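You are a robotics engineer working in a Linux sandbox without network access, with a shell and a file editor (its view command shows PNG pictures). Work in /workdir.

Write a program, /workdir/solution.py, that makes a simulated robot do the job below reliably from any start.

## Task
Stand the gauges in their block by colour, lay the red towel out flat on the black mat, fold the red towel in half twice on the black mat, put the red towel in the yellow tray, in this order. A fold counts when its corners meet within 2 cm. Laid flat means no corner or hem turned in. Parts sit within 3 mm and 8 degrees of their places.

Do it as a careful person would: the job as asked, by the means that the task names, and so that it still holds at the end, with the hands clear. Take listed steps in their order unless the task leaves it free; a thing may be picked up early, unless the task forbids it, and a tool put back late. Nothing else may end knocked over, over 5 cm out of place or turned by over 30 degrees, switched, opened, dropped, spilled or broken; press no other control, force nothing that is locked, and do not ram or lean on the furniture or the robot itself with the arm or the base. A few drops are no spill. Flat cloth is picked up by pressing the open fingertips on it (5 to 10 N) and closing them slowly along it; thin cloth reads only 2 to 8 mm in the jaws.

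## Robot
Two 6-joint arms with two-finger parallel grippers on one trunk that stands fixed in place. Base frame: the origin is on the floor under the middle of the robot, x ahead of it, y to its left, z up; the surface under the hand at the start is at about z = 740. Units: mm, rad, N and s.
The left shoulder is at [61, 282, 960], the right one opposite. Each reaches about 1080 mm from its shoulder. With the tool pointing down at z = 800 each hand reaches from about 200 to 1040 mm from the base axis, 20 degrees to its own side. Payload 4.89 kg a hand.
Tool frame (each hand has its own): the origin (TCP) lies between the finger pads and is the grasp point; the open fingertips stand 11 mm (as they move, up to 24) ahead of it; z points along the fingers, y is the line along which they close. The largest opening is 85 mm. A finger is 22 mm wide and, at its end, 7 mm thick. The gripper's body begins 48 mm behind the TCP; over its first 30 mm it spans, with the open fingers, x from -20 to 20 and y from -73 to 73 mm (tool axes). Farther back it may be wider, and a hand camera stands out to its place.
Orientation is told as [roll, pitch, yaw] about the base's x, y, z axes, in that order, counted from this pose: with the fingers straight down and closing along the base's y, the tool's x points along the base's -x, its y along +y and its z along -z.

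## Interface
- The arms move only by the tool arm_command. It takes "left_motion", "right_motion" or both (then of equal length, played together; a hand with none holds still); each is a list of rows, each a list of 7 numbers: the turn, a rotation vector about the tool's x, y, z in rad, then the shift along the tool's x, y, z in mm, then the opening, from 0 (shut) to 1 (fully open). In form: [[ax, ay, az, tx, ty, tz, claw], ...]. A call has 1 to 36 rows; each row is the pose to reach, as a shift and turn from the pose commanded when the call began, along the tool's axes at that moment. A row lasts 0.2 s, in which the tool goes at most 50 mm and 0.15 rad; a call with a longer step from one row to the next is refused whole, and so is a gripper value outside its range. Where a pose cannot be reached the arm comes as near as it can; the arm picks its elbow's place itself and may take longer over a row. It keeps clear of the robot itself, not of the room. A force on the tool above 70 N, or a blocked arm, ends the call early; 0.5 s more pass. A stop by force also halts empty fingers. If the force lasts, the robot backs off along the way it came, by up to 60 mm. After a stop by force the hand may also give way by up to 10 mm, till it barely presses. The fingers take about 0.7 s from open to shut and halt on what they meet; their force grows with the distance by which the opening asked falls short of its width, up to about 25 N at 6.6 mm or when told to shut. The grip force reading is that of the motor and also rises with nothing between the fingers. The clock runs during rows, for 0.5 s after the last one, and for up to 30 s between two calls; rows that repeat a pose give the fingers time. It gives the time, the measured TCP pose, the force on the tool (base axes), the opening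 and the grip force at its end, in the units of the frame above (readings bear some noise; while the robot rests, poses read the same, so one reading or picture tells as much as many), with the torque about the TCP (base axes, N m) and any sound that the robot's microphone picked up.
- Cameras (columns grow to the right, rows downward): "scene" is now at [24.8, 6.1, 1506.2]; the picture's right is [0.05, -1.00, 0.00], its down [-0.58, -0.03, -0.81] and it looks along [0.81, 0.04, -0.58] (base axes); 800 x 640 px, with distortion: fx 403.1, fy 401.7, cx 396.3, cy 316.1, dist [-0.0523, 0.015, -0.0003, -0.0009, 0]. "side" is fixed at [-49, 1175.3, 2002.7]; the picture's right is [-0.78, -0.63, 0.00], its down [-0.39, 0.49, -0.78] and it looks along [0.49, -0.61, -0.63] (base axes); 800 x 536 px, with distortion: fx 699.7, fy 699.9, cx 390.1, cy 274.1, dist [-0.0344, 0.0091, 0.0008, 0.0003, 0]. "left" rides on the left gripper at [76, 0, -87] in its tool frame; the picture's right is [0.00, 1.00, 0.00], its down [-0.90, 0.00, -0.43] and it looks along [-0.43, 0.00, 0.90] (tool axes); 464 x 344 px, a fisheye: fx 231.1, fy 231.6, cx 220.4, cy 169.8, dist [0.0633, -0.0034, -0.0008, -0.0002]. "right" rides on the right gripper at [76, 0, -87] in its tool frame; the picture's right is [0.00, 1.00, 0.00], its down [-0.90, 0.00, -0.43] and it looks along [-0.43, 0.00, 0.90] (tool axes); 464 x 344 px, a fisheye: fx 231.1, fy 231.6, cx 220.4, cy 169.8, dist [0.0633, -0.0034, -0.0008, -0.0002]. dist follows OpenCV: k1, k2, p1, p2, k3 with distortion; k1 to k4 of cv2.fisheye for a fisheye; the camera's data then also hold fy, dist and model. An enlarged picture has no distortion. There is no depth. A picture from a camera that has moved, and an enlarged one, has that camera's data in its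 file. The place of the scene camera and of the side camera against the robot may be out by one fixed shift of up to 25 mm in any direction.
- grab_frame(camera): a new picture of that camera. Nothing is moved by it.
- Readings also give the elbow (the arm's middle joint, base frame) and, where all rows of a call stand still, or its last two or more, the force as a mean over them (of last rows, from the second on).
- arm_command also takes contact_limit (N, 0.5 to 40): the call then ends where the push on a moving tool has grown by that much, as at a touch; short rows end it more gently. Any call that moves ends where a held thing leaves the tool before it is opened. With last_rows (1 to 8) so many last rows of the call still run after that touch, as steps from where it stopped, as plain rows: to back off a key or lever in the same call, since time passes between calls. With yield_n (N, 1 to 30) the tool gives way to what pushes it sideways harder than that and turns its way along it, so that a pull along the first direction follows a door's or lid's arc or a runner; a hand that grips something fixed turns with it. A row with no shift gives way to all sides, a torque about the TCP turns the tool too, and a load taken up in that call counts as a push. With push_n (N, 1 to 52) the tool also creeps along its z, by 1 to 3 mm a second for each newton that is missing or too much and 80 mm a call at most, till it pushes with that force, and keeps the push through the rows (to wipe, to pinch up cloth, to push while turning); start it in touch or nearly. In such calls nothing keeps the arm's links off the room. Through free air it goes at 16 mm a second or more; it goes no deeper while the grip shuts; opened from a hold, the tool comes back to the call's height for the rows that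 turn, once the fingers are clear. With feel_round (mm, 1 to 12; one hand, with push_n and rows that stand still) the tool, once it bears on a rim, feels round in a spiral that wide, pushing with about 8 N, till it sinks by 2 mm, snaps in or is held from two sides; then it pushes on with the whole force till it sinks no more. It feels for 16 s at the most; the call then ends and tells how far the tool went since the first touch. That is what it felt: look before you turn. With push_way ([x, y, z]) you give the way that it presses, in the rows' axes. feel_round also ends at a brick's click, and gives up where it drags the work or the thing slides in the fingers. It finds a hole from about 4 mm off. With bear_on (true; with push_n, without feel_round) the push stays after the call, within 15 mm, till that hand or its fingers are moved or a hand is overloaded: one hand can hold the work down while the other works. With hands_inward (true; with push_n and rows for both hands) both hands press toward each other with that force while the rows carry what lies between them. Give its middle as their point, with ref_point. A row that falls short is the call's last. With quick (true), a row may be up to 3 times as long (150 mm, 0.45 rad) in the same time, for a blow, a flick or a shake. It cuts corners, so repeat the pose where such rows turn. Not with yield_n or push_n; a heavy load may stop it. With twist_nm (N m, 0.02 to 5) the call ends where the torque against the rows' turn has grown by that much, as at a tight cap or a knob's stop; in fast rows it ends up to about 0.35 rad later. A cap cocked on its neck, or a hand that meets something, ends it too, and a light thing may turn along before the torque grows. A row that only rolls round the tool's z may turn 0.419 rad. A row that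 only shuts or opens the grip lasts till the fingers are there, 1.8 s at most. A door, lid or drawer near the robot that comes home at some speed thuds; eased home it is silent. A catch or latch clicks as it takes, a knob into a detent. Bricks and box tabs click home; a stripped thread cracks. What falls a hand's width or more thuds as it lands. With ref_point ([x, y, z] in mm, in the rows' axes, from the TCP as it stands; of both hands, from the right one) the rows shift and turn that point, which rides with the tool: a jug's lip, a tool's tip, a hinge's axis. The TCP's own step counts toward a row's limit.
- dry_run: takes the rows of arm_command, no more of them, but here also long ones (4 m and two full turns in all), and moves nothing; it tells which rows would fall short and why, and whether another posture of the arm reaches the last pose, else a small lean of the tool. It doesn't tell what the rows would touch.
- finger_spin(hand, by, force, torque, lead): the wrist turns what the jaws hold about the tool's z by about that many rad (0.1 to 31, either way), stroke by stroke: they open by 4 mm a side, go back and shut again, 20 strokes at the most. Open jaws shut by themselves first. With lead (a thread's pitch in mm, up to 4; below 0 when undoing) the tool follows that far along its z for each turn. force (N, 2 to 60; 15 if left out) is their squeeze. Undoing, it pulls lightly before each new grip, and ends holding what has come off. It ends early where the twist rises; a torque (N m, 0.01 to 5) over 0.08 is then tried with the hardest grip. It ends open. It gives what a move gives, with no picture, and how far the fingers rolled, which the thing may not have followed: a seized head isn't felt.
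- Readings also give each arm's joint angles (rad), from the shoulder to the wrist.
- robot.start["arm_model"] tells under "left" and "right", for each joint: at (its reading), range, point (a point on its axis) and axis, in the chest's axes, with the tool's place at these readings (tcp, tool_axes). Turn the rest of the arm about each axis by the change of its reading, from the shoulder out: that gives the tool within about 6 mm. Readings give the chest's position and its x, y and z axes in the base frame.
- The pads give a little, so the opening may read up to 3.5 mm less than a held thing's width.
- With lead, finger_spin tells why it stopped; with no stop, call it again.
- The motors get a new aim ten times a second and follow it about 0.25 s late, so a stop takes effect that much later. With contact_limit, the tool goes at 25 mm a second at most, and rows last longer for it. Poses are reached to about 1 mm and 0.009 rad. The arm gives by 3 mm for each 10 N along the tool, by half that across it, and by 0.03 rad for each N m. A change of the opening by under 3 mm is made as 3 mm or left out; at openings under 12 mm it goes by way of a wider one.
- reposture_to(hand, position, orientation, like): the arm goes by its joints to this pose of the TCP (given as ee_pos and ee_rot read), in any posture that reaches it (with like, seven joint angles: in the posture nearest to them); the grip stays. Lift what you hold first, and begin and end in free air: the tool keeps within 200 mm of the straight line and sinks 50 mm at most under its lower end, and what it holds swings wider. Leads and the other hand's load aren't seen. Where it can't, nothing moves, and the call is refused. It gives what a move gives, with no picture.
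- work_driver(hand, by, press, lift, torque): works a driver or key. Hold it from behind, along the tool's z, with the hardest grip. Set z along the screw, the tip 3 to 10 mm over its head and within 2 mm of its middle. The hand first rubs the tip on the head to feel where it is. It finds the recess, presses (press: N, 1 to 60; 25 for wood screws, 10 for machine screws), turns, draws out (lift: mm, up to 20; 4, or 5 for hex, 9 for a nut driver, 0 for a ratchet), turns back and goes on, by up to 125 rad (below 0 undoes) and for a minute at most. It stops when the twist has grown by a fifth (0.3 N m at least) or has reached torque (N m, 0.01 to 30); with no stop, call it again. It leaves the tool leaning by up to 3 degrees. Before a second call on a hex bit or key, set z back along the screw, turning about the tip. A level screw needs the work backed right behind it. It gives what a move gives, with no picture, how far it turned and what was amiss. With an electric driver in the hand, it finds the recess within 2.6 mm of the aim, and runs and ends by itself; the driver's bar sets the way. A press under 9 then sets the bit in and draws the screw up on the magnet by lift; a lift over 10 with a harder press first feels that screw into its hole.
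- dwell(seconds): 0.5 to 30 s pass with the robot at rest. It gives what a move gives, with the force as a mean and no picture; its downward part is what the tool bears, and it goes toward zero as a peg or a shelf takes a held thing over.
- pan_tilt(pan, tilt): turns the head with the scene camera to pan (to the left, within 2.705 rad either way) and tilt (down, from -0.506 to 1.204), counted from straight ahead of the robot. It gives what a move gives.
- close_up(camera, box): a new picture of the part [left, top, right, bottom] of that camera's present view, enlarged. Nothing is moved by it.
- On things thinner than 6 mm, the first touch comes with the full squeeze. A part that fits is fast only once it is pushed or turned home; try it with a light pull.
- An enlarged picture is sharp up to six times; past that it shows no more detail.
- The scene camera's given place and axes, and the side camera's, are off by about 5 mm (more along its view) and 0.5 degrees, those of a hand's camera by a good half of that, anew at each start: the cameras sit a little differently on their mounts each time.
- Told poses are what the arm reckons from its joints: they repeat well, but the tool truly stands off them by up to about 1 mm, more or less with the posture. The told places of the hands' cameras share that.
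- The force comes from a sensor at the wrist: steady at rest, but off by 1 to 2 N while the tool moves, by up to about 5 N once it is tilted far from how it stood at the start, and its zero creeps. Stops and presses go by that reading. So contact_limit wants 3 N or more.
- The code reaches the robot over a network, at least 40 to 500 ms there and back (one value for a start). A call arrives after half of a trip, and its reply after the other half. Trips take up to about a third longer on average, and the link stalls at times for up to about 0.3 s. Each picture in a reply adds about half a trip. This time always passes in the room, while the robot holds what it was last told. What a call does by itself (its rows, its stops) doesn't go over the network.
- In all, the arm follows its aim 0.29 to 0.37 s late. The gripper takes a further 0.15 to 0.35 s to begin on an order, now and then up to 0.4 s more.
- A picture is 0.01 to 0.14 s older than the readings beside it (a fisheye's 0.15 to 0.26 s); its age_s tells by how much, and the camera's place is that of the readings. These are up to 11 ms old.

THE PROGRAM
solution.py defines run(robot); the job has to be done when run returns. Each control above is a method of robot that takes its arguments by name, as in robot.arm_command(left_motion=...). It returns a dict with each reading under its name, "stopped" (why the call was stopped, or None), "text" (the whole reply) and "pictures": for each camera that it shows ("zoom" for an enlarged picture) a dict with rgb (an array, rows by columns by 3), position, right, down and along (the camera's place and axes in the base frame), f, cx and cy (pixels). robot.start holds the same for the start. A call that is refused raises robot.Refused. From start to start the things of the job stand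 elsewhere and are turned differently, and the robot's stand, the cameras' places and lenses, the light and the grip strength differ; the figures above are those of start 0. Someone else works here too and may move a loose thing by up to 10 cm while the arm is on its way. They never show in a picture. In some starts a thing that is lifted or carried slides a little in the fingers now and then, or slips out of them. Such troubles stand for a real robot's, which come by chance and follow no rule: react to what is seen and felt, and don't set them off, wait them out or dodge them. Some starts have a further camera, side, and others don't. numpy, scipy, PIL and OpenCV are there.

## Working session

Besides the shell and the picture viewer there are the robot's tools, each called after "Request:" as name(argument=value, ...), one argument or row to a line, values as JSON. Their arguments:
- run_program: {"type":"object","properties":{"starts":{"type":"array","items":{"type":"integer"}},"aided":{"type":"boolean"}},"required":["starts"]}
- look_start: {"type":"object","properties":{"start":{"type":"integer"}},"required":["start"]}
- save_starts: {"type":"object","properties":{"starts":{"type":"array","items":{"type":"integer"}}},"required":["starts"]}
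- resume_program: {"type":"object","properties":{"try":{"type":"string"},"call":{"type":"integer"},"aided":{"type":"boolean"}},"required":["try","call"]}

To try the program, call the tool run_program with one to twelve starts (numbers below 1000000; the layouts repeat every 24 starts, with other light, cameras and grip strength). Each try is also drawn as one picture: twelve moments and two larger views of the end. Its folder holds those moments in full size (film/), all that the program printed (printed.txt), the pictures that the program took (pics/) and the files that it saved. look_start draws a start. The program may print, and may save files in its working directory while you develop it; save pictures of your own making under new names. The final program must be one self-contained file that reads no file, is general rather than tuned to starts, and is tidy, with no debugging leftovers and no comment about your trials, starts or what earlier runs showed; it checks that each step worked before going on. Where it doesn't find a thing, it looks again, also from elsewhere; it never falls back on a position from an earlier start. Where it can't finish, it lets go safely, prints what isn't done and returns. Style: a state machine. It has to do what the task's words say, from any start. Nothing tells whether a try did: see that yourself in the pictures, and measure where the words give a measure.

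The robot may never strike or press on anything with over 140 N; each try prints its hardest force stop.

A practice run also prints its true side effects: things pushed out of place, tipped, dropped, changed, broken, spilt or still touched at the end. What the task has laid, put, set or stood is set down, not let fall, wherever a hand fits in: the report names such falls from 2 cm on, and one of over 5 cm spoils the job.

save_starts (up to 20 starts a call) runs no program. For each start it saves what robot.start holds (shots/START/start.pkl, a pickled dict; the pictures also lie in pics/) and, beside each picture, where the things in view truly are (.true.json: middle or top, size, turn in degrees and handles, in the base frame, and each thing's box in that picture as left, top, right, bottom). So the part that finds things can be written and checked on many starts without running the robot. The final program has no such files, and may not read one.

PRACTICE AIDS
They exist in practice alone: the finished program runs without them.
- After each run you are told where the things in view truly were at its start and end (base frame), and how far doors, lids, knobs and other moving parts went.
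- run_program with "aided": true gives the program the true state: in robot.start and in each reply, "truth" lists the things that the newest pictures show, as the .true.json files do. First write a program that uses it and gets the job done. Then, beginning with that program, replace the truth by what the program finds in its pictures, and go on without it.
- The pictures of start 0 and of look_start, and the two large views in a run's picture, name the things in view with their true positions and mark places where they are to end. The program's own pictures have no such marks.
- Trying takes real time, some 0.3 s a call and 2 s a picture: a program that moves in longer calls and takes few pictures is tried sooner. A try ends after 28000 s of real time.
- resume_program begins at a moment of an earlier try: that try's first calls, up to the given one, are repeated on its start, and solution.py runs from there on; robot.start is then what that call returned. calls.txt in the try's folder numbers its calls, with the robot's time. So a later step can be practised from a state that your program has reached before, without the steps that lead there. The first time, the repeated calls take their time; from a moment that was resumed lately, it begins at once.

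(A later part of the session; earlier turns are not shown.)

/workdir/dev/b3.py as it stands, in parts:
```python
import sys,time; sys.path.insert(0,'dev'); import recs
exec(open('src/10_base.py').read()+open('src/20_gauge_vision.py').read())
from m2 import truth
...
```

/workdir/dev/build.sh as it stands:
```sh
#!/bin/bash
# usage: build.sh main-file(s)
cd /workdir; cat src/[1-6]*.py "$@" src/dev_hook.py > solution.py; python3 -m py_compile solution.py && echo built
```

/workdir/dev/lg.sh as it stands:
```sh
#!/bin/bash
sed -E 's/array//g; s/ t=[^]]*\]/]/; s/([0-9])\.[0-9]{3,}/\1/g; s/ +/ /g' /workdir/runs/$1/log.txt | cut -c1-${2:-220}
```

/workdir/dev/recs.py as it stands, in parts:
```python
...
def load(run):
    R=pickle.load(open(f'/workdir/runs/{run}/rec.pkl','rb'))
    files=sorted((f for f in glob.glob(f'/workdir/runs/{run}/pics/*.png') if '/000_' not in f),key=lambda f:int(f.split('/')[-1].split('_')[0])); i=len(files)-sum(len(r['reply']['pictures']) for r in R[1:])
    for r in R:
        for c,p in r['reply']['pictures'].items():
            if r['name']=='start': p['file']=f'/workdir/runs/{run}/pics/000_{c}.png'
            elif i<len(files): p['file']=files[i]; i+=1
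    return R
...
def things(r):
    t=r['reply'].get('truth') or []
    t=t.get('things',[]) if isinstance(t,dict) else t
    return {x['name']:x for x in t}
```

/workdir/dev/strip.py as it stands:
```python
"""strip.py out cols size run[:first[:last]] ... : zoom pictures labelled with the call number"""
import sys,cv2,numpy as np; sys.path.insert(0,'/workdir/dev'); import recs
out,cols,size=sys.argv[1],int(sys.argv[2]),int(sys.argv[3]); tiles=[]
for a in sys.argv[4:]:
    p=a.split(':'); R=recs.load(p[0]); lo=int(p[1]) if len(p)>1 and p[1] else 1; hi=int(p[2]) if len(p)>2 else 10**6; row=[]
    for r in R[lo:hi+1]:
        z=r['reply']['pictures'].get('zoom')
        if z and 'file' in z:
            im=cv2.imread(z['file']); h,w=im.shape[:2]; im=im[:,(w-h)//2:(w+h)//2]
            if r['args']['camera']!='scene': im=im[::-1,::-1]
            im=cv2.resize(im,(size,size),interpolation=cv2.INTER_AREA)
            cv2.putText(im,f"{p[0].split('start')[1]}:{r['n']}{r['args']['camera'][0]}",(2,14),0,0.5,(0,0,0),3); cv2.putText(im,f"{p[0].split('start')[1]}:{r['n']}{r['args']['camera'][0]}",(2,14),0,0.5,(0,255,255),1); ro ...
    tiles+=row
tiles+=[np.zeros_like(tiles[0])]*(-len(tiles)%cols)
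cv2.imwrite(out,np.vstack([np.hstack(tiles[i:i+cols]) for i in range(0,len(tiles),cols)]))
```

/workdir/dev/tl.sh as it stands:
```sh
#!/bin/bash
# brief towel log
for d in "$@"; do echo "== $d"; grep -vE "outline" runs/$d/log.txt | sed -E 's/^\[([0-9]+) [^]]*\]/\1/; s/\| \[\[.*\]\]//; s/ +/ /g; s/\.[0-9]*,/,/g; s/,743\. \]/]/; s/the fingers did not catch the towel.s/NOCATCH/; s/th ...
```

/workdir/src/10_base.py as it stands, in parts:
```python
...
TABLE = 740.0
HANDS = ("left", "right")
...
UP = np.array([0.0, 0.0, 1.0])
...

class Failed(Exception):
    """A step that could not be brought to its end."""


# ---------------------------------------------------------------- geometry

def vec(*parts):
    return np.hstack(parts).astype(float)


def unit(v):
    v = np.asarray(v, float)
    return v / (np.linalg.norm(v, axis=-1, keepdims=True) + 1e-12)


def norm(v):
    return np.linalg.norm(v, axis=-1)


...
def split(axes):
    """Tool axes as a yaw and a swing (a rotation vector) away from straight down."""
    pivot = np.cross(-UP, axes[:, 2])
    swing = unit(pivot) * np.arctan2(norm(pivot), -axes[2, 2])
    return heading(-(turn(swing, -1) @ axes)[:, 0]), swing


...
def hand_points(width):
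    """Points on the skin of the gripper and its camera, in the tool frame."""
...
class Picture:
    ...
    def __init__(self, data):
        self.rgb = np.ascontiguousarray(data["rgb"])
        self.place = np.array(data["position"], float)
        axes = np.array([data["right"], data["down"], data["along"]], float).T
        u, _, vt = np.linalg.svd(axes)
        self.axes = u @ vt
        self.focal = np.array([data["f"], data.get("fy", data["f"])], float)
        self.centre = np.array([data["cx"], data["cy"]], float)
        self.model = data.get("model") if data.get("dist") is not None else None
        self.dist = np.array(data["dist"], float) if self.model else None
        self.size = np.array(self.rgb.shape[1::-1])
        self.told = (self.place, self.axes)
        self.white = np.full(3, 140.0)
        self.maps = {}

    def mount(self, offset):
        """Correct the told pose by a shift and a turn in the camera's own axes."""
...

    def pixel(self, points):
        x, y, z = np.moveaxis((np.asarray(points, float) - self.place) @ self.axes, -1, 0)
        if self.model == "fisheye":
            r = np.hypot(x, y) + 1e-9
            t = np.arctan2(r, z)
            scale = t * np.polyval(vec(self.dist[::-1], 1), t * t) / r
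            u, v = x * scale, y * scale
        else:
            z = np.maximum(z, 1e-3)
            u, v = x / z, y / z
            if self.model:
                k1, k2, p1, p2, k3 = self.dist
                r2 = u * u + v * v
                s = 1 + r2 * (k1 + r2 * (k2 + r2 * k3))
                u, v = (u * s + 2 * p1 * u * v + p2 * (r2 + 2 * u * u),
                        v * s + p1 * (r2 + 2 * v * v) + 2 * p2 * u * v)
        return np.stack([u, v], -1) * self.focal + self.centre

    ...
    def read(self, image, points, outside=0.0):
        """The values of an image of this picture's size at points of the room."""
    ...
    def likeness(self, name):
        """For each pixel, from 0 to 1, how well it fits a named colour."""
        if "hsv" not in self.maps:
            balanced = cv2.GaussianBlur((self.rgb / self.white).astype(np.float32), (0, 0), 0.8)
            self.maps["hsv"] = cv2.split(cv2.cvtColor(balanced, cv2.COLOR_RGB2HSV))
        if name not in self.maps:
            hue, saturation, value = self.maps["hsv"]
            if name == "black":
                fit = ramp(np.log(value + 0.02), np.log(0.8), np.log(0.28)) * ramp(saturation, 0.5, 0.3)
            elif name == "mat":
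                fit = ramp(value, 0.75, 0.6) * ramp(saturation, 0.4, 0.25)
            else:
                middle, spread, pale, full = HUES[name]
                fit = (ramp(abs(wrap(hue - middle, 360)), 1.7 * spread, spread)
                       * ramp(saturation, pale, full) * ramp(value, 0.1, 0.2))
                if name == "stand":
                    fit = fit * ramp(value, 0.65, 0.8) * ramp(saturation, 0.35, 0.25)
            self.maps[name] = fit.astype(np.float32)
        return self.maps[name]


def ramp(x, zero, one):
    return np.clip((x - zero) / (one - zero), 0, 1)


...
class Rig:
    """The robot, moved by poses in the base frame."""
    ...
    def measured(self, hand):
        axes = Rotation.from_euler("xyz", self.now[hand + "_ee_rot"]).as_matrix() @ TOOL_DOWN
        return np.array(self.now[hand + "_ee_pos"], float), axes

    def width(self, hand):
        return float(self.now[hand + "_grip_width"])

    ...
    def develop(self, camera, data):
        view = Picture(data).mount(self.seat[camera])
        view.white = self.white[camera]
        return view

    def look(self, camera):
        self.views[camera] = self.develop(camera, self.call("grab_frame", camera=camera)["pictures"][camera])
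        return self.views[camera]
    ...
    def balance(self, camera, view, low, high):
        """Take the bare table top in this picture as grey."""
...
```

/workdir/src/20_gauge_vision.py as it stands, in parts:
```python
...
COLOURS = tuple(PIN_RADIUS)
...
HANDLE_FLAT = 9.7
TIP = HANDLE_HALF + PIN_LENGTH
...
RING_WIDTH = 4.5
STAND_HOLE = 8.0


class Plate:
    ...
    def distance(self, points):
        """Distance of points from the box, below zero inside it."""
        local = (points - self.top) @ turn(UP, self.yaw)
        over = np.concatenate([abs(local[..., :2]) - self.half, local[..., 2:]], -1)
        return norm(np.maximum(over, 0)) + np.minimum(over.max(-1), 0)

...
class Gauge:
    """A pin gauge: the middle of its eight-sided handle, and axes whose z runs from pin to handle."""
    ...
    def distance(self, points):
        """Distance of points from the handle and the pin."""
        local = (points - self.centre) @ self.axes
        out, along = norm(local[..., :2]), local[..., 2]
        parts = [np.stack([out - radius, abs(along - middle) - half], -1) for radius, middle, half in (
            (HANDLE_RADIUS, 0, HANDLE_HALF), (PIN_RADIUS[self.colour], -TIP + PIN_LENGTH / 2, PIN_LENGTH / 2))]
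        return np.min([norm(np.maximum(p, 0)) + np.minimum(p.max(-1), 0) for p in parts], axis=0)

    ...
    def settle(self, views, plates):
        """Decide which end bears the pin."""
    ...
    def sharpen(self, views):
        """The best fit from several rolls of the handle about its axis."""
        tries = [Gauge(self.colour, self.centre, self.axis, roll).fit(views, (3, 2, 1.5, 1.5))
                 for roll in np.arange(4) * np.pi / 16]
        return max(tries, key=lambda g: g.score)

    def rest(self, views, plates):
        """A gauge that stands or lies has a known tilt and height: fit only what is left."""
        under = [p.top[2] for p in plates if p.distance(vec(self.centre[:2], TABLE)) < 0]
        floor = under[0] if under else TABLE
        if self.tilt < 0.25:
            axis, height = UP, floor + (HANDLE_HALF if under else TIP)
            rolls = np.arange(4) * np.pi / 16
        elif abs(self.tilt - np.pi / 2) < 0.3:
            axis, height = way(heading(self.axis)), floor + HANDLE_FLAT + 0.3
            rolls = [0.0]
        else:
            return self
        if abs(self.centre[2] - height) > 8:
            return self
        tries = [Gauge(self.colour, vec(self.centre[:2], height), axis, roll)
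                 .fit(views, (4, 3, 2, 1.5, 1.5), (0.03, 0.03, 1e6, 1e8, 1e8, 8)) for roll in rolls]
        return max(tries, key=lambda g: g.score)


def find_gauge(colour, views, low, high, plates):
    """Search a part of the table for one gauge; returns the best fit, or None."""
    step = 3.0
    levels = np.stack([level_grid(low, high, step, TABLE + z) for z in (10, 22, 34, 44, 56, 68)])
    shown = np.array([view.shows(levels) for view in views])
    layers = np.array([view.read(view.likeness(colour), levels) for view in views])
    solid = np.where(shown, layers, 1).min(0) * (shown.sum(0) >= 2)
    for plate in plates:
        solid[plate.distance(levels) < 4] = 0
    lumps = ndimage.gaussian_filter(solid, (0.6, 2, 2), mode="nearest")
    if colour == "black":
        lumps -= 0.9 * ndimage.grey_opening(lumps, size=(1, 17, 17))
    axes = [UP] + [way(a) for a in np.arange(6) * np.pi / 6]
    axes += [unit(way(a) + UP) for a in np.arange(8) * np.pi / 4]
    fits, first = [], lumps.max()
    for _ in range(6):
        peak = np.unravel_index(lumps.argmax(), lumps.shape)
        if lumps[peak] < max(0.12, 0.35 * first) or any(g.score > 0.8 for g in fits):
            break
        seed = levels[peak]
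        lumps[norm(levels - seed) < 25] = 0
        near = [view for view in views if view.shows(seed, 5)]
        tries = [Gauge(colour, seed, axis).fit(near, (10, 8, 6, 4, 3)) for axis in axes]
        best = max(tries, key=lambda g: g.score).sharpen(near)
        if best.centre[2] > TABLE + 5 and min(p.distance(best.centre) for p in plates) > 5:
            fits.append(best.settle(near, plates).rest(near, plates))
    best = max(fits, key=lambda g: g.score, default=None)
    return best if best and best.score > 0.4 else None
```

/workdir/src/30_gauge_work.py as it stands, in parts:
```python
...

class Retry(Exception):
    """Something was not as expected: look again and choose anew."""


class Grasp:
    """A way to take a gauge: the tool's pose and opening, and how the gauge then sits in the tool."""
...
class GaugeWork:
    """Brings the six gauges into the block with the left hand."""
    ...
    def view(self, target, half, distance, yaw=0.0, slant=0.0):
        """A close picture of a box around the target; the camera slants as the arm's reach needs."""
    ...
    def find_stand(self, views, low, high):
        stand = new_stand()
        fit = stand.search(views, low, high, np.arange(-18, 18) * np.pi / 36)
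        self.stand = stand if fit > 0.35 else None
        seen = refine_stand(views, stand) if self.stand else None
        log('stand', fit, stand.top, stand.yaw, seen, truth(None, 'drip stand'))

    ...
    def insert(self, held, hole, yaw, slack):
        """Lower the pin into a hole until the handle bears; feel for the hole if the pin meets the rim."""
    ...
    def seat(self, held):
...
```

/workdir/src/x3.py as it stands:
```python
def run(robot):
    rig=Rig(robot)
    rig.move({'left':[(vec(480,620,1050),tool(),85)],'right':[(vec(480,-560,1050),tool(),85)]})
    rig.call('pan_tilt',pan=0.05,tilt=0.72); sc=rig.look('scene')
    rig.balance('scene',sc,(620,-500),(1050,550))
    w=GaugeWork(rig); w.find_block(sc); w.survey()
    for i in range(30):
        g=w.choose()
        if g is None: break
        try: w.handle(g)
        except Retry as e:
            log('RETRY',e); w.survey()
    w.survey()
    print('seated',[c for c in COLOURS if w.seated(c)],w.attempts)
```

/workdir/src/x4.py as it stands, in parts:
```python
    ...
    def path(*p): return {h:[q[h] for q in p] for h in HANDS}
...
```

```bash
cd /workdir && dev/lg.sh 006_start21 130 | grep -E "black|RETRY" | head -40; dev/lg.sh 006_start4 130 | tail -32 | grep -v choose; cat dev/m2.py | head -20
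```

```text
[19] survey black [915.56,562.87,794.08] tilt 30.39 head 157.75 score 0.81 | true [ 87.24,175.96, 34.45] 90
[19] choose black raise 30.00
[23] locate black None
[23] RETRY the black gauge is no longer where it was
[27] survey black [913.52,561.77,796.43] tilt 31.97 head 154.46 score 0.72 | true [ 85.3 ,174.49, 36.95] 90
[27] choose black raise 30.00
[31] locate black None
[31] RETRY the black gauge is no longer where it was
[35] survey black [914.26,564.04,794.24] tilt 33.00 head 148.61 score 0.78 | true [ 85.91,176.2 , 34.85] 90
[35] choose black raise 30.00
[39] locate black None
[39] RETRY the black gauge is no longer where it was
[43] survey black [912.62,559.72,798.26] tilt 30.51 head 156.90 score 0.77 | true [ 84.29,172.73, 38.64] 90
[43] choose black raise 30.00
[47] locate black None
[47] RETRY the black gauge is no longer where it was
[51] survey black [915.86,565.43,793.2 ] tilt 90.26 head -90.15 score 0.83 | true [ 82.88,190.43, 42.24] 90
[156] choose black raise 30.00
[160] locate black None
[160] RETRY the black gauge is no longer where it was
[164] survey black [913.38,562.64,795.66] tilt 34.15 head 144.68 score 0.82 | true [ 84.96,174.4 , 36.38] 90
[164] choose black raise 30.00
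[168] locate black None
[168] RETRY the black gauge is no longer where it was
[172] survey black [913.15,563.14,794.99] tilt 32.64 head 148.80 score 0.78 | true [ 84.76,175.34, 35.57] 90
[172] choose black raise 30.00
[176] locate black None
[176] RETRY the black gauge is no longer where it was
[180] survey black [911.47,554.74,800.33] tilt 68.51 head -100.53 score 0.80 | true [ 80.17,178.89, 45.67] 90
[180] choose black raise 30.00
[184] locate black None
[184] RETRY the black gauge is no longer where it was
[188] survey black [913.66,563.47,794.43] tilt 32.01 head 150.43 score 0.81 | true [ 85.27,175.85, 34.95] 90
[188] choose black raise 30.00
[192] locate black None
[192] RETRY the black gauge is no longer where it was
[196] survey black [913.58,562.81,796.21] tilt 90.48 head -87.17 score 0.81 | true [ 80.09,187.79, 45.3 ] 90
[196] choose black raise 30.00
[200] locate black None
[200] RETRY the black gauge is no longer where it was
[108] pick red seat [769.9 ,318.79,806.35] -0.00 9.74 40.00
[112] gripped 20.80 39.00 [-0.9,-0.2, 1. ] [ 1.7 ,-0.31,22.24] [-0.17, 0. ,-0.98]
[115] ring [ 0.05,-0.26, 0. ] truth | true [947.,369.,815.] 0
[117] enter 6.27 [-0.7, 0.5, 0.8] None
[118] down 20.67 [-0.7, 0. , 1.2]
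[120] placed [946.97,367.83,788.37] tilt 0.00 head 0.00 score 0.00 | true [-0.03,-1.17,-0.63] 0
[124] locate yellow [753.98,245.76,750. ] tilt 90.00 head -99.54 score 1.00 | true [ 0.64,-1.38, 0. ] 90
[126] locate yellow [753.89,245.57,750. ] tilt 90.00 head -99.59 score 1.00 | true [ 0.56,-1.57, 0. ] 90
[126] pick yellow raise [751.83,233.27,768.2 ] -99.54 40.00 36.00
[130] gripped 20.80 38.70 [1.6,0. ,0. ] [-1.52, 0.75,23.39] [-0.77,-0. ,-0.64]
[133] stand hole [0.99,1.22,0. ] truth | true [772.,320.,809.] 0
[136] enter 6.27 [-0.1,-1.6, 2.4] None
[137] down 19.17 [-0.4,-1.7, 2.8]
[139] placed [772.56,319.7 ,784. ] tilt 0.00 head 0.00 score 0.00 | true [-0.44,-0.3 , 0. ] 0
[143] locate yellow [772.22,318.78,784. ] tilt 0.00 head 68.75 score 1.00 | true [-0.78,-1.22,-0. ] 0
[143] pick yellow seat [769.85,318.78,806.35] -0.00 9.74 40.00
[147] gripped 20.80 38.40 [-0.2,-0.1, 0.7] [ 1.29,-0.34,22.31] [-0.17,-0. ,-0.99]
[150] ring [ 0. ,-0.21, 0. ] truth | true [947.,269.,815.] 0
[153] enter 2.67 [-0.5, 1. ,-0.8] stopped in row 7 (left hand): the force 
[154] felt 20.57 [ 0.43, 1.22,-20.57] [-4.6,-2.9, 8.3] ht_elbow: [16.0, -378.9, 1381.1]|left joints allow a turn about the tool's 
[156] placed [946.7 ,267.88,788.37] tilt 0.00 head 0.00 score 0.00 | true [-1.3 ,-2.12,-0.63] 0
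[160] stand 0 [805.84,366.95,764. ] -0.13 {3, 4} None
[160] survey red [947.57,367.19,788.37] tilt 0.00 head -178.79 score 0.91 | true [ 0.57,-1.81,-0.63] 0
[160] survey orange [948.86,317.14,796.6 ] tilt 30.16 head 173.83 score 0.64 | true [ 6.86,-2.4 , 8.96] 0
[160] survey yellow [947.18,267.35,788.37] tilt 0.00 head 102.98 score 0.73 | true [-0.82,-2.65,-0.63] 0
[160] survey green None
[160] survey blue [892.88,317.4 ,788.37] tilt 0.00 head -164.65 score 0.87 | true [-0.12,-1.6 ,-0.63] 0
[160] survey black [914.89,564.06,789.96] tilt 85.60 head -91.21 score 0.76 | true [ 22.1 ,305.03, 10.19] 0
[164] stand 0 [805.91,367.06,764. ] -0.13 {1, 3, 4} None
[164] survey green [896.02,365.11,785.25] tilt 14.39 head 147.26 score 0.67 | true [ 5.12,-5.24,-3.44] 0
import pickle, json, cv2, numpy as np
def truth(s):
    T={}
    for c in ['scene','left','right','side']:
        try:
            for t in json.load(open(f'shots/{s}/pics/000_{c}.true.json'))['things']: T[t['name']]=t
        except FileNotFoundError: pass
    return T
if __name__=='__main__':
  names=set()
  for s in range(40):
    T=truth(s); names|=set(T)
    m=T['black mat']['top']
    o=f"{s:2d} mat{m[0]:.0f},{m[1]:.0f} "
    for c in ['red','orange','yellow','green','blue','black']:
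        t=T.get(c+' pin gauge')
        if t: o+=f"{c[:3]}({t['centre'][0]:.0f},{t['centre'][1]-m[1]:.0f},{t['centre'][2]-740:.0f}"+(f" t{t['tilt']}" if t['tilt'] else '')+") "
    t=T['towel tray']; o+=f"tray{t['top'][0]:.0f},{t['top'][1]:.0f},{t['yaw']:.0f}"
    if s<24 or s in(24,25,26): print(o)
  print(names)
```

```bash
cd /workdir && python3 - <<'E'
import re
p='src/10_base.py'; s=open(p).read()
s=s.replace('''        self.white = np.full(3, 140.0)
        self.maps = {}
''','''        self.white = np.full(3, 140.0)
        self.fingers = np.zeros(self.rgb.shape[:2], np.float32)
        self.maps = {}
''')
s=s.replace('''    def pixel(self, points):
''','''    def mark_fingers(self, place, axes, width):
        """Note which pixels of a hand camera's picture show that hand's own fingers."""
        points = hand_points(width)
        for side in (1, -1):
            finger = points[(points[:, 1] * side > 0) & (points[:, 2] > -47)] * [1.1, 1.02, 1] + UP
            for part in (finger[finger[:, 2] > -12], finger[finger[:, 2] < 0]):
                part = part @ axes.T + place
                part = part[unit(part - self.place) @ self.axes[:, 2] > 0.1]
                if len(part):
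                    cv2.fillConvexPoly(self.fingers, cv2.convexHull(self.pixel(part).astype(np.int32)), 1.0)

    def pixel(self, points):
''')
s=s.replace('''                fit = ramp(np.log(value + 0.02), np.log(0.8), np.log(0.28)) * ramp(saturation, 0.5, 0.3)
''','''                fit = ramp(np.log(value + 0.02), np.log(0.8), np.log(0.28)) * ramp(saturation, 0.5, 0.3)
                fit = fit * (1 - self.fingers)
''')
s=s.replace('''        view.white = self.white[camera]
        return view
''','''        view.white = self.white[camera]
        if camera in HANDS:
            view.mark_fingers(*self.measured(camera), self.width(camera))
        return view
''')
s=s.replace('''class Failed(Exception):
    """A step that could not be brought to its end."""
''','''class Failed(Exception):
    """A step that could not be brought to its end."""


class Retry(Exception):
    """Something was not as expected: look again and choose anew."""
''')
open(p,'w').write(s)
p='src/30_gauge_work.py'; s=open(p).read()
s=s.replace('''class Retry(Exception):
    """Something was not as expected: look again and choose anew."""


''','')
open(p,'w').write(s)
p='src/20_gauge_vision.py'; s=open(p).read()
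s=s.replace('''    def rest(self, views, plates):
''','''    def supported(self, plates):
        """Whether the gauge touches the table or a plate, without reaching into one."""
        points = self.centre + np.vstack([self.CORNERS, self.CORNERS * [1, 1, 0]]) @ self.axes.T
        gaps = [points[:, 2] - TABLE] + [plate.distance(points) for plate in plates]
        return -4 < np.min(gaps) and min(np.min(gaps), self.centre[2] - self.axis[2] * TIP - TABLE - 4) < 5

    def rest(self, views, plates):
''')
old=s[s.index("        best = max(tries, key=lambda g: g.score).sharpen(near)"):]
new='''        best = max(tries, key=lambda g: g.score).sharpen(near).settle(near, plates).rest(near, plates)
        lying = [Gauge(colour, vec(seed[:2], TABLE + HANDLE_FLAT + 0.3), axis).fit(near, (10, 8, 6, 4), UNTILTED)
                 for axis in axes[1:7]]
        lying = max(lying, key=lambda g: g.score).settle(near, plates).rest(near, plates)
        fits += [gauge for gauge in (best, lying) if gauge.supported(plates)]
    best = max(fits, key=lambda g: g.score - 0.15 * (0.1 < g.tilt < 1.5), default=None)
    return best if best and best.score > 0.35 else None
'''
s=s.replace(old,new)
s=s.replace("(0.03, 0.03, 1e6, 1e8, 1e8, 8))","UNTILTED)")
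s=s.replace("STAND_HOLE = 8.0\n","STAND_HOLE = 8.0\nUNTILTED = (0.03, 0.03, 1e6, 1e8, 1e8, 8)\n")
open(p,'w').write(s)
E
dev/build.sh src/x3.py
cat > dev/g1.py <<'E'
import sys,time; sys.path.insert(0,'dev'); import recs
exec(open('solution.py').read())
from m2 import truth as tr
from multiprocessing import Pool
np.set_printoptions(precision=1,suppress=True,linewidth=200)
def job(s):
    cv2.setNumThreads(1)
    R=recs.load(f'006_start{s}'); T=tr(s); my=T['black mat']['top'][1]; out=[]
    class Rb: start=_pickle.load(open(f'shots/{s}/start.pkl','rb'))
    rig=Rig(Rb); w=GaugeWork(rig); L=open(f'runs/006_start{s}/log.txt').read().split('\n')
    import re
    b=[l for l in L if '] block' in l][0]; v=[float(x) for x in re.findall(r'-?\d+\.\d*',b.split('block')[1])]
    w.block.top=np.array(v[:3]); w.block.yaw=v[3]/1000; rig.seat['left']=np.array(v[4:10])/[1,1,1,57,57,57]
    ns=sorted({int(l[1:].split()[0]) for l in L if '] survey' in l}); ns=[ns[0],ns[-1]]
    for n in ns:
        V=[]
        for k in (n-2,n):
            p=dict(R[k]['reply']['pictures']['zoom']); p['rgb']=cv2.imread(p['file'])[...,::-1].copy(); rig.now.update(R[k]['reply']); V.append(rig.develop('left',p))
        mid=vec(w.block.top[0]-135,w.block.top[1]+20); low,high=mid-(215,220),mid+(215,220)
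        for q in V: rig.balance('left',q,low,high)
        w.find_stand(V,low+60,high-60); TT=recs.things(R[n])
        if s==21 and n==ns[0]: cv2.imwrite('dev/v.png',np.hstack([np.where(q.fingers[...,None]>0,q.rgb//2+[0,90,0],q.rgb).astype(np.uint8)[...,::-1] for q in V]))
        for c in COLOURS:
            g=find_gauge(c,V,low,high,w.plates); t=TT.get(c+' pin gauge')
            out.append(f"{c[:3]}:"+('None' if g is None else f"{norm(g.centre-g.axis*10-t['centre']):.0f}/{np.degrees(g.tilt)-t['tilt']:.0f}/{g.score:.2f}"))
        out.append('\n  ')
    return f'{s} '+' '.join(out)
log=lambda *a: None
with Pool(6) as p:
    for o in p.map(job,[0,1,3,4,16,21]): print(o)
E
nproc; time python3 dev/g1.py
```

```text
built
2
0 red:1/0/1.00 ora:2/0/0.93 yel:1/0/0.98 gre:1/0/0.96 blu:1/0/0.87 bla:1/0/0.92 
   red:1/0/0.99 ora:2/0/0.67 yel:1/0/0.72 gre:3/0/0.48 blu:1/0/0.93 bla:1/0/0.75 
  
1 red:1/0/1.00 ora:1/0/0.99 yel:2/0/0.92 gre:1/0/1.00 blu:1/0/0.91 bla:3/-12/0.81 
   red:2/0/0.90 ora:4/0/0.53 yel:3/0/0.57 gre:4/0/0.40 blu:2/0/0.83 bla:3/0/0.43 
  
3 red:1/0/1.00 ora:2/0/0.88 yel:1/0/0.98 gre:0/0/1.00 blu:1/0/0.99 bla:2/0/0.86 
   red:2/0/0.99 ora:3/0/0.64 yel:2/0/0.58 gre:3/0/0.49 blu:2/0/0.98 bla:3/0/0.71 
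  
4 red:2/0/0.87 ora:2/0/1.00 yel:2/0/0.96 gre:1/0/1.00 blu:1/0/0.85 bla:2/0/0.92 
   red:2/0/0.86 ora:4/0/0.53 yel:3/0/0.95 gre:3/0/0.37 blu:1/0/0.83 bla:2/0/0.42 
  
16 red:1/0/0.96 ora:2/0/0.97 yel:1/0/1.00 gre:3/-4/1.00 blu:1/0/1.00 bla:3/-9/0.88 
   red:2/0/0.97 ora:3/0/0.64 yel:3/0/0.63 gre:4/0/0.44 blu:3/0/0.90 bla:2/0/0.71 
  
21 red:2/0/1.00 ora:1/0/1.00 yel:1/0/1.00 gre:0/0/1.00 blu:0/0/0.92 bla:2/0/0.58 
   red:0/0/0.94 ora:2/0/0.64 yel:1/0/0.52 gre:2/0/0.47 blu:1/0/0.97 bla:1/0/0.56 
  
real	0m31.720s
user	0m58.009s
sys	0m1.887s
```

View /workdir/dev/v.png

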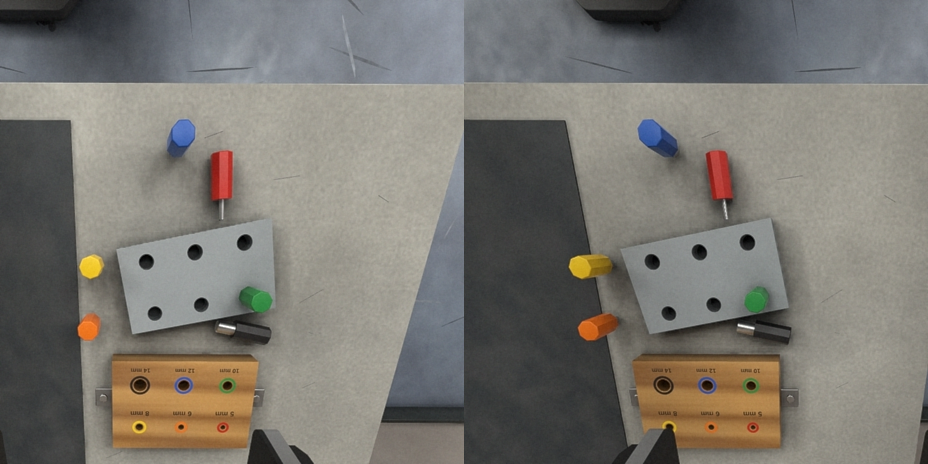

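```bash
cd /workdir && cat > dev/g2.py <<'E'
import sys,time; sys.path.insert(0,'dev'); import recs
exec(open('solution.py').read())
R=recs.load('006_start16')
class Rb: start=_pickle.load(open(f'shots/16/start.pkl','rb'))
rig=Rig(Rb); t=[]; rig.seat['left']=np.zeros(6)
for r in R[1:75]:
    rig.now.update({k:v for k,v in r['reply'].items() if k!='pictures'})
    z=r['reply']['pictures'].get('zoom')
    if z:
        p=dict(z); p['rgb']=cv2.imread(p['file'])[...,::-1].copy(); q=rig.develop('left',p)
        if q.fingers.sum()>100: t.append(cv2.resize(np.where(q.fingers[...,None]>0,q.rgb//2+[0,70,0],q.rgb).astype(np.uint8)[...,::-1],(300,300)))
cv2.imwrite('dev/v.png',np.hstack(t[:5]))
E
python3 dev/g2.py; grep -h "] block" runs/006_start*/log.txt | cut -c1-200
```

```text
[15 t=None w=39] block [920.39,370.49,768.47] 1.99 seat [ 0.41,-1.8 , 2.53, 0.09, 0.01,-0.1 ] 0.10
[15 t=None w=37] block [919.94,319.47,767.85] -5.91 seat [ 0.18,-1.27,-5.16, 0.02,-0.01, 0.56] 0.06
[15 t=None w=34] block [920.1 ,368.39,767.45] -4.37 seat [ 0.68,-4.25,-2.92,-0.06,-0.14, 0.46] 0.12
[15 t=None w=37] block [919.38,320.19,769.39] -1.46 seat [ 0.09, 0.78,-3.41, 0.31, 0.02,-0.2 ] 0.08
[15 t=None w=39] block [919.84,468.93,767.18] -1.56 seat [-2.47,-1.1 , 1.31,-0.08, 0.47,-0.11] 0.12
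[15 t=None w=36] block [919.81,318.16,768.37] -2.27 seat [-1.72,-2.32, 3.15, 0.38, 0.28,-0.05] 0.09
```

View /workdir/dev/v.png

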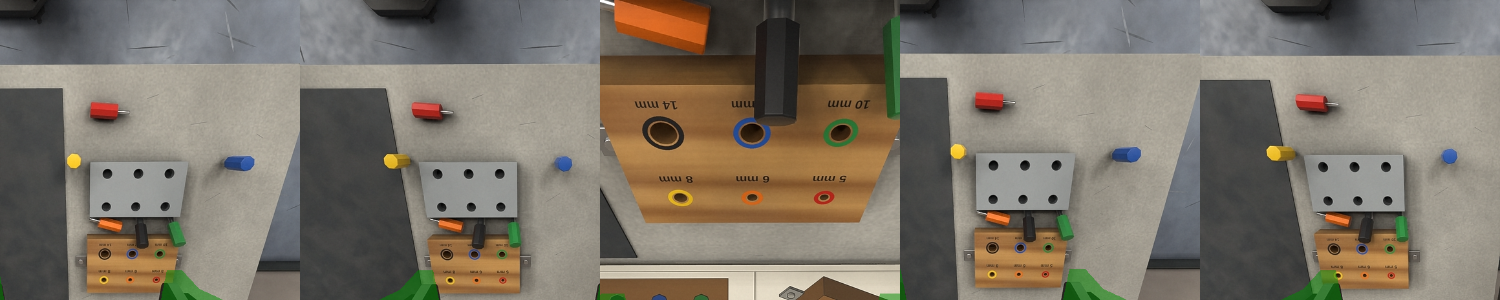

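```bash
cd /workdir && cat src/x10.py src/x11.py; dev/lg.sh 012_start14 190 | grep -v outline | head -12;  dev/lg.sh 013_start14 190 | grep -v outline | head -14; dev/tl.sh 009_start0 009_start8 009_start14 009_start2 | cut -c1-700
```

```text
def run(robot):
    rig,w=begin(robot); w.park(*HANDS); y=w.mat[1]
    near,far=frame()
    rub(w,{h:(c-AHEAD*35-LEFT*SIDE[h]*50,c+AHEAD*15-LEFT*SIDE[h]*50) for h,c in zip(HANDS,far)}); w.park(*HANDS); snap(w)
    near,far=frame()
    rub(w,{h:(c+AHEAD*18-LEFT*SIDE[h]*20,c-AHEAD*50-LEFT*SIDE[h]*20+LEFT*20) for h,c in zip(HANDS,near)}); w.park(*HANDS); snap(w)
    near,far=frame(); c=far[1]; d=unit(near[0]-c)
    rig.zoom('scene',box_around(c,np.array([60,60,10])))
    rub(w,{'right':(c+d*25,c-d*5)}); w.park(*HANDS); snap(w)
    rig.zoom('scene',box_around(c,np.array([60,60,10])))
    near,far=frame(); c=far[0]; d=unit(near[1]-c)
    rub(w,{'left':(c+d*12,c+d*11)},force=15); w.park(*HANDS); snap(w)
    rig.call('dwell',seconds=20); log('waited',tnote())
def run(robot):
    rig,w=begin(robot); w.park(*HANDS); y=w.mat[1]
    near,far=frame(); mids=[(n+f)/2 for n,f in zip(near,far)]; hem=unit(mids[0]-mids[1]); body=np.cross(hem,UP)
    pinch_both(w,{h:(m-hem*SIDE[h]*22,body) for h,m in zip(HANDS,mids)},56)
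    span=norm(w.tips('left')-w.tips('right'))-1; x=w.tips('left')[0]; w.yaw={h:-SIDE[h]*np.pi/2 for h in HANDS}
    w.sweep(span,y,[(x,850),(x,920)]); snap(w,850,(50,220,120)); log('hang',tnote())
    w.sweep(span,y,[(920,920),(910,880),(850,820),(785,772),(750,760)]); log('laid',tnote())
    w.drop_corners(); w.park(*HANDS); snap(w); log('fold1',tnote())
    C=own(); a=C[np.argsort(C[:,1])]; r,l=a[:2].mean(0),a[2:].mean(0); hem=unit(vec((l-r)[:2],0)); body=np.cross(hem,UP)
    mid=vec(((l+r)/2)[:2],MAT_TOP+2)-body*82
    pinch_both(w,{'right':(mid,hem)},56,9); snap(w,780,(120,200,40))
    p=w.tips('right')
    w.move_tips({'right':[vec(p[:2],920)]},25,2); snap(w,850,(120,150,120)); log('hang',rig.width('right'),tnote())
    w.move_tips({'right':[vec(p[0],p[1]+d,z) for d,z in ((90,920),(80,880),(20,820),(-45,774),(-80,762))]},25,2); log('laid',tnote())
    rig.move({'right':[(None,None,85.)]},settle=6); rig.go('right',rig.aim['right'][0]+UP*70,step=20); w.park(*HANDS); snap(w,750,(120,120,10)); log('fold2',tnote())
    w.watch('left',vec(p[:2],MAT_TOP),np.array([110,110]),300)
[7] closed [(6.4, ([ 0.1, -2.4, 6.1]), ([708, 39, 743])), (2.5, ([-0.3, 2.2, 7. ]), ([ 740, -247, 743]))] None
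[8] pinched [2.5, 2.5] | [[980,84,749],[694,56,743],[729,-268,743],[953,-189,762]] 0.89
[11] hang | [[896,83,817],[900,87,1075],[896,-231,1078],[901,-217,828]] 0.09
[13] laid | [[965,85,749],[687,90,743],[678,-231,748],[963,-219,743]] 0.88
[14] opened | [[965,85,749],[688,89,744],[680,-231,743],[963,-219,743]] 0.88
[21] closed [(7.6, ([-2. , 0.7, 5.9]), ([825, 64, 743])), (2.0, ([0.6, 0.1, 6.8]), ([ 822, -202, 743]))] None
[22] pinched [2.5, 2.0] | [[946,87,749],[689,88,743],[680,-229,743],[948,-224,743]] 0.78
[25] hang | [[837,83,803],[816,84,770],[808,-236,770],[817,-218,808]] 0.1
[27] laid | [[841,84,751],[871,85,753],[869,-241,743],[837,-222,744]] 0.52
[28] opened | [[841,84,751],[871,85,753],[869,-241,743],[837,-222,744]] 0.55
[6] rubbed [(([-0.8, -1. , 1.9]), ([982., 35., 743.])), (([-4. , 0.4, 4.4]), ([ 977., -168., 742.]))] None | [[995,86,751],[683,72,743],[692,-240,744],[984,-208,745]] 0.95
[7] lifted | [[995,87,749],[683,72,743],[692,-240,744],[984,-208,745]] 0.95
[11] rubbed [(([ 2.9, -1.1, 5.1]), ([635., 72., 743.])), (([ 2.8, -1.2, 5.1]), ([ 645., -202., 743.]))] None | [[942,98,749],[617,89,742],[628,-220,743],[956,-220,743]] 0.96
[12] lifted | [[943,98,749],[619,89,741],[629,-221,744],[955,-220,743]] 0.97
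[17] rubbed [(([-3.2, 3.1, 5.2]), ([ 959., -221., 743.]))] None | [[958,80,750],[640,78,743],[652,-245,744],[977,-240,743]] 0.99
[18] lifted | [[958,80,750],[640,78,743],[652,-245,743],[975,-239,743]] 0.99
[23] rubbed [(([-6.5, 1.9, 14.3]), ([950., 70., 742.]))] None | [[959,81,743],[640,78,743],[652,-245,743],[975,-239,743]] 0.99
[24] lifted | [[959,80,749],[640,78,743],[652,-245,743],[975,-239,743]] 0.99
[27] waited | [[959,80,749],[640,78,743],[652,-245,743],[975,-239,743]] 0.99
== 009_start0
5 best hem 6.01;9 pinch right [ 672,-239, 743. ] open 36 lean 0.00 w 2.80 0.27;17 pinch left [701, 35] open 40 lean 0.00 w 2.50 0.53;28 pinch left [754,-79] open 36 lean 0.00 w 1.60 0.54;31 stretched 276.20 [ 0,-1,-0.3] [0,1,0. ] 1.60 3.10 0.12;37 best hem 4.92;38 RETRY a part of the towel is out of reach;41 best hem 4.69;42 RETRY a part of the towel is out of reach;45 best hem 4.92;45 RETRY a part of the towel is out of reach;47 best hem 0.98;47 VARIANT (20, 36) 1;51 pinch left [710,113] open 36 lean 0.00 w 2.80 0.78;55 pinch right [ 813,-166, 743. ] open 36 lean 0.00 w 0.00 0.78;55 RETRY NOCATCH corner;60 best hem 4.61;60 RETRY a part of the towel is out of reach;62 best hem 4.61;62 RETRY 
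== 009_start8
5 best hem 7.96;9 pinch right [ 698,-247, 743. ] open 36 lean 0.00 w 2.80 0.21;17 pinch left [807, 13.4 ] open 40 lean 0.00 w 9.50 0.5;28 pinch left [699,-83] open 36 lean 0.00 w 2.00 0.68;31 stretched 281.79 [ 0,-2,-0.3] [0. ,2. ,0.5] 2.00 2.80 0.15;37 best hem 5.45;38 RETRY a part of the towel is out of reach;41 best hem 3.94;46 pinch right [ 804,-143, 743. ] open 36 lean 0.00 w 0.00 0.88;46 RETRY NOCATCH corner;48 best hem 1.72;48 VARIANT (12, 32) 2;52 pinch left [965,178] open 32 lean 0.12 w 2.00 0.86;56 pinch right [ 980,-131, 743. ] open 32 lean 0.24 w 2.50 0.87;58 hanging 287.70 [-1,-0,-0.5] [-0, 0, 1.1] 0.15;60 laid 0.8;61 released 0.81;64 best hem 4.70;69 pinch right [ 677,-114, 743
== 009_start14
5 best hem 12.26;9 pinch right [ 689,-370, 743. ] open 36 lean 0.00 w 2.50 0.24;17 pinch left [ 808,-108, 743. ] open 40 lean 0.04 w 2.50 0.49;28 pinch left [ 695,-205, 743. ] open 36 lean 0.00 w 2.00 0.79;31 stretched 282.86 [ 0,-0, 0.1] [-0, 1,-0.2] 2.50 2.50 0.16;37 best hem 3.44;42 pinch right [ 722,-257, 743. ] open 36 lean 0.00 w 0.00 0.94;42 RETRY NOCATCH corner;45 best hem 1.88;45 VARIANT (8, 24) 1;50 pinch left [686, 47] open 24 lean 0.00 w 1.70 0.95;54 pinch right [ 719,-263, 743. ] open 24 lean 0.00 w 0.00 0.96;54 RETRY NOCATCH corner;59 best hem 2.75;63 pinch right [ 718,-250, 743. ] open 36 lean 0.00 w 0.00 0.95;63 RETRY NOCATCH corner;65 best hem 3.37;65 RETRY a part of the tow
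== 009_start2
5 best hem 10.07;9 pinch right [ 778,-243, 743. ] open 36 lean 0.00 w 2.70 0.22;17 pinch left [838,-16] open 40 lean 0.00 w 2.70 0.39;28 pinch left [915,119] open 36 lean 0.00 w 2.40 0.43;31 stretched 332.90 [ 0,-0,-0.3] [-0, 1,-0.4] 2.40 2.70 0.33;37 best hem 3.76;38 RETRY a part of the towel is out of reach;41 best hem 5.35;46 pinch right [815,-42] open 36 lean 0.00 w 2.40 0.44;54 pinch left [657, 14] open 40 lean 0.00 w 2.70 0.39;65 pinch left [766,-26.6 ] open 36 lean 0.00 w 2.40 0.45;68 stretched 284.22 [ 0, 0,-0.5] [-0, 0,-0.7] 2.40 2.00 0.13;74 best hem 4.89;75 RETRY a part of the towel is out of reach;78 best hem 5.72;83 pinch right [797, 2.5 ] open 36 lean 0.00 w 2.00 0.58;91 pinch 
```

```bash
cd /workdir && python3 dev/strip.py dev/v.png 6 260 009_start14:1:45 009_start0:1:45 009_start8:1:45 012_start14:1:17
```

```text
(no output)
```

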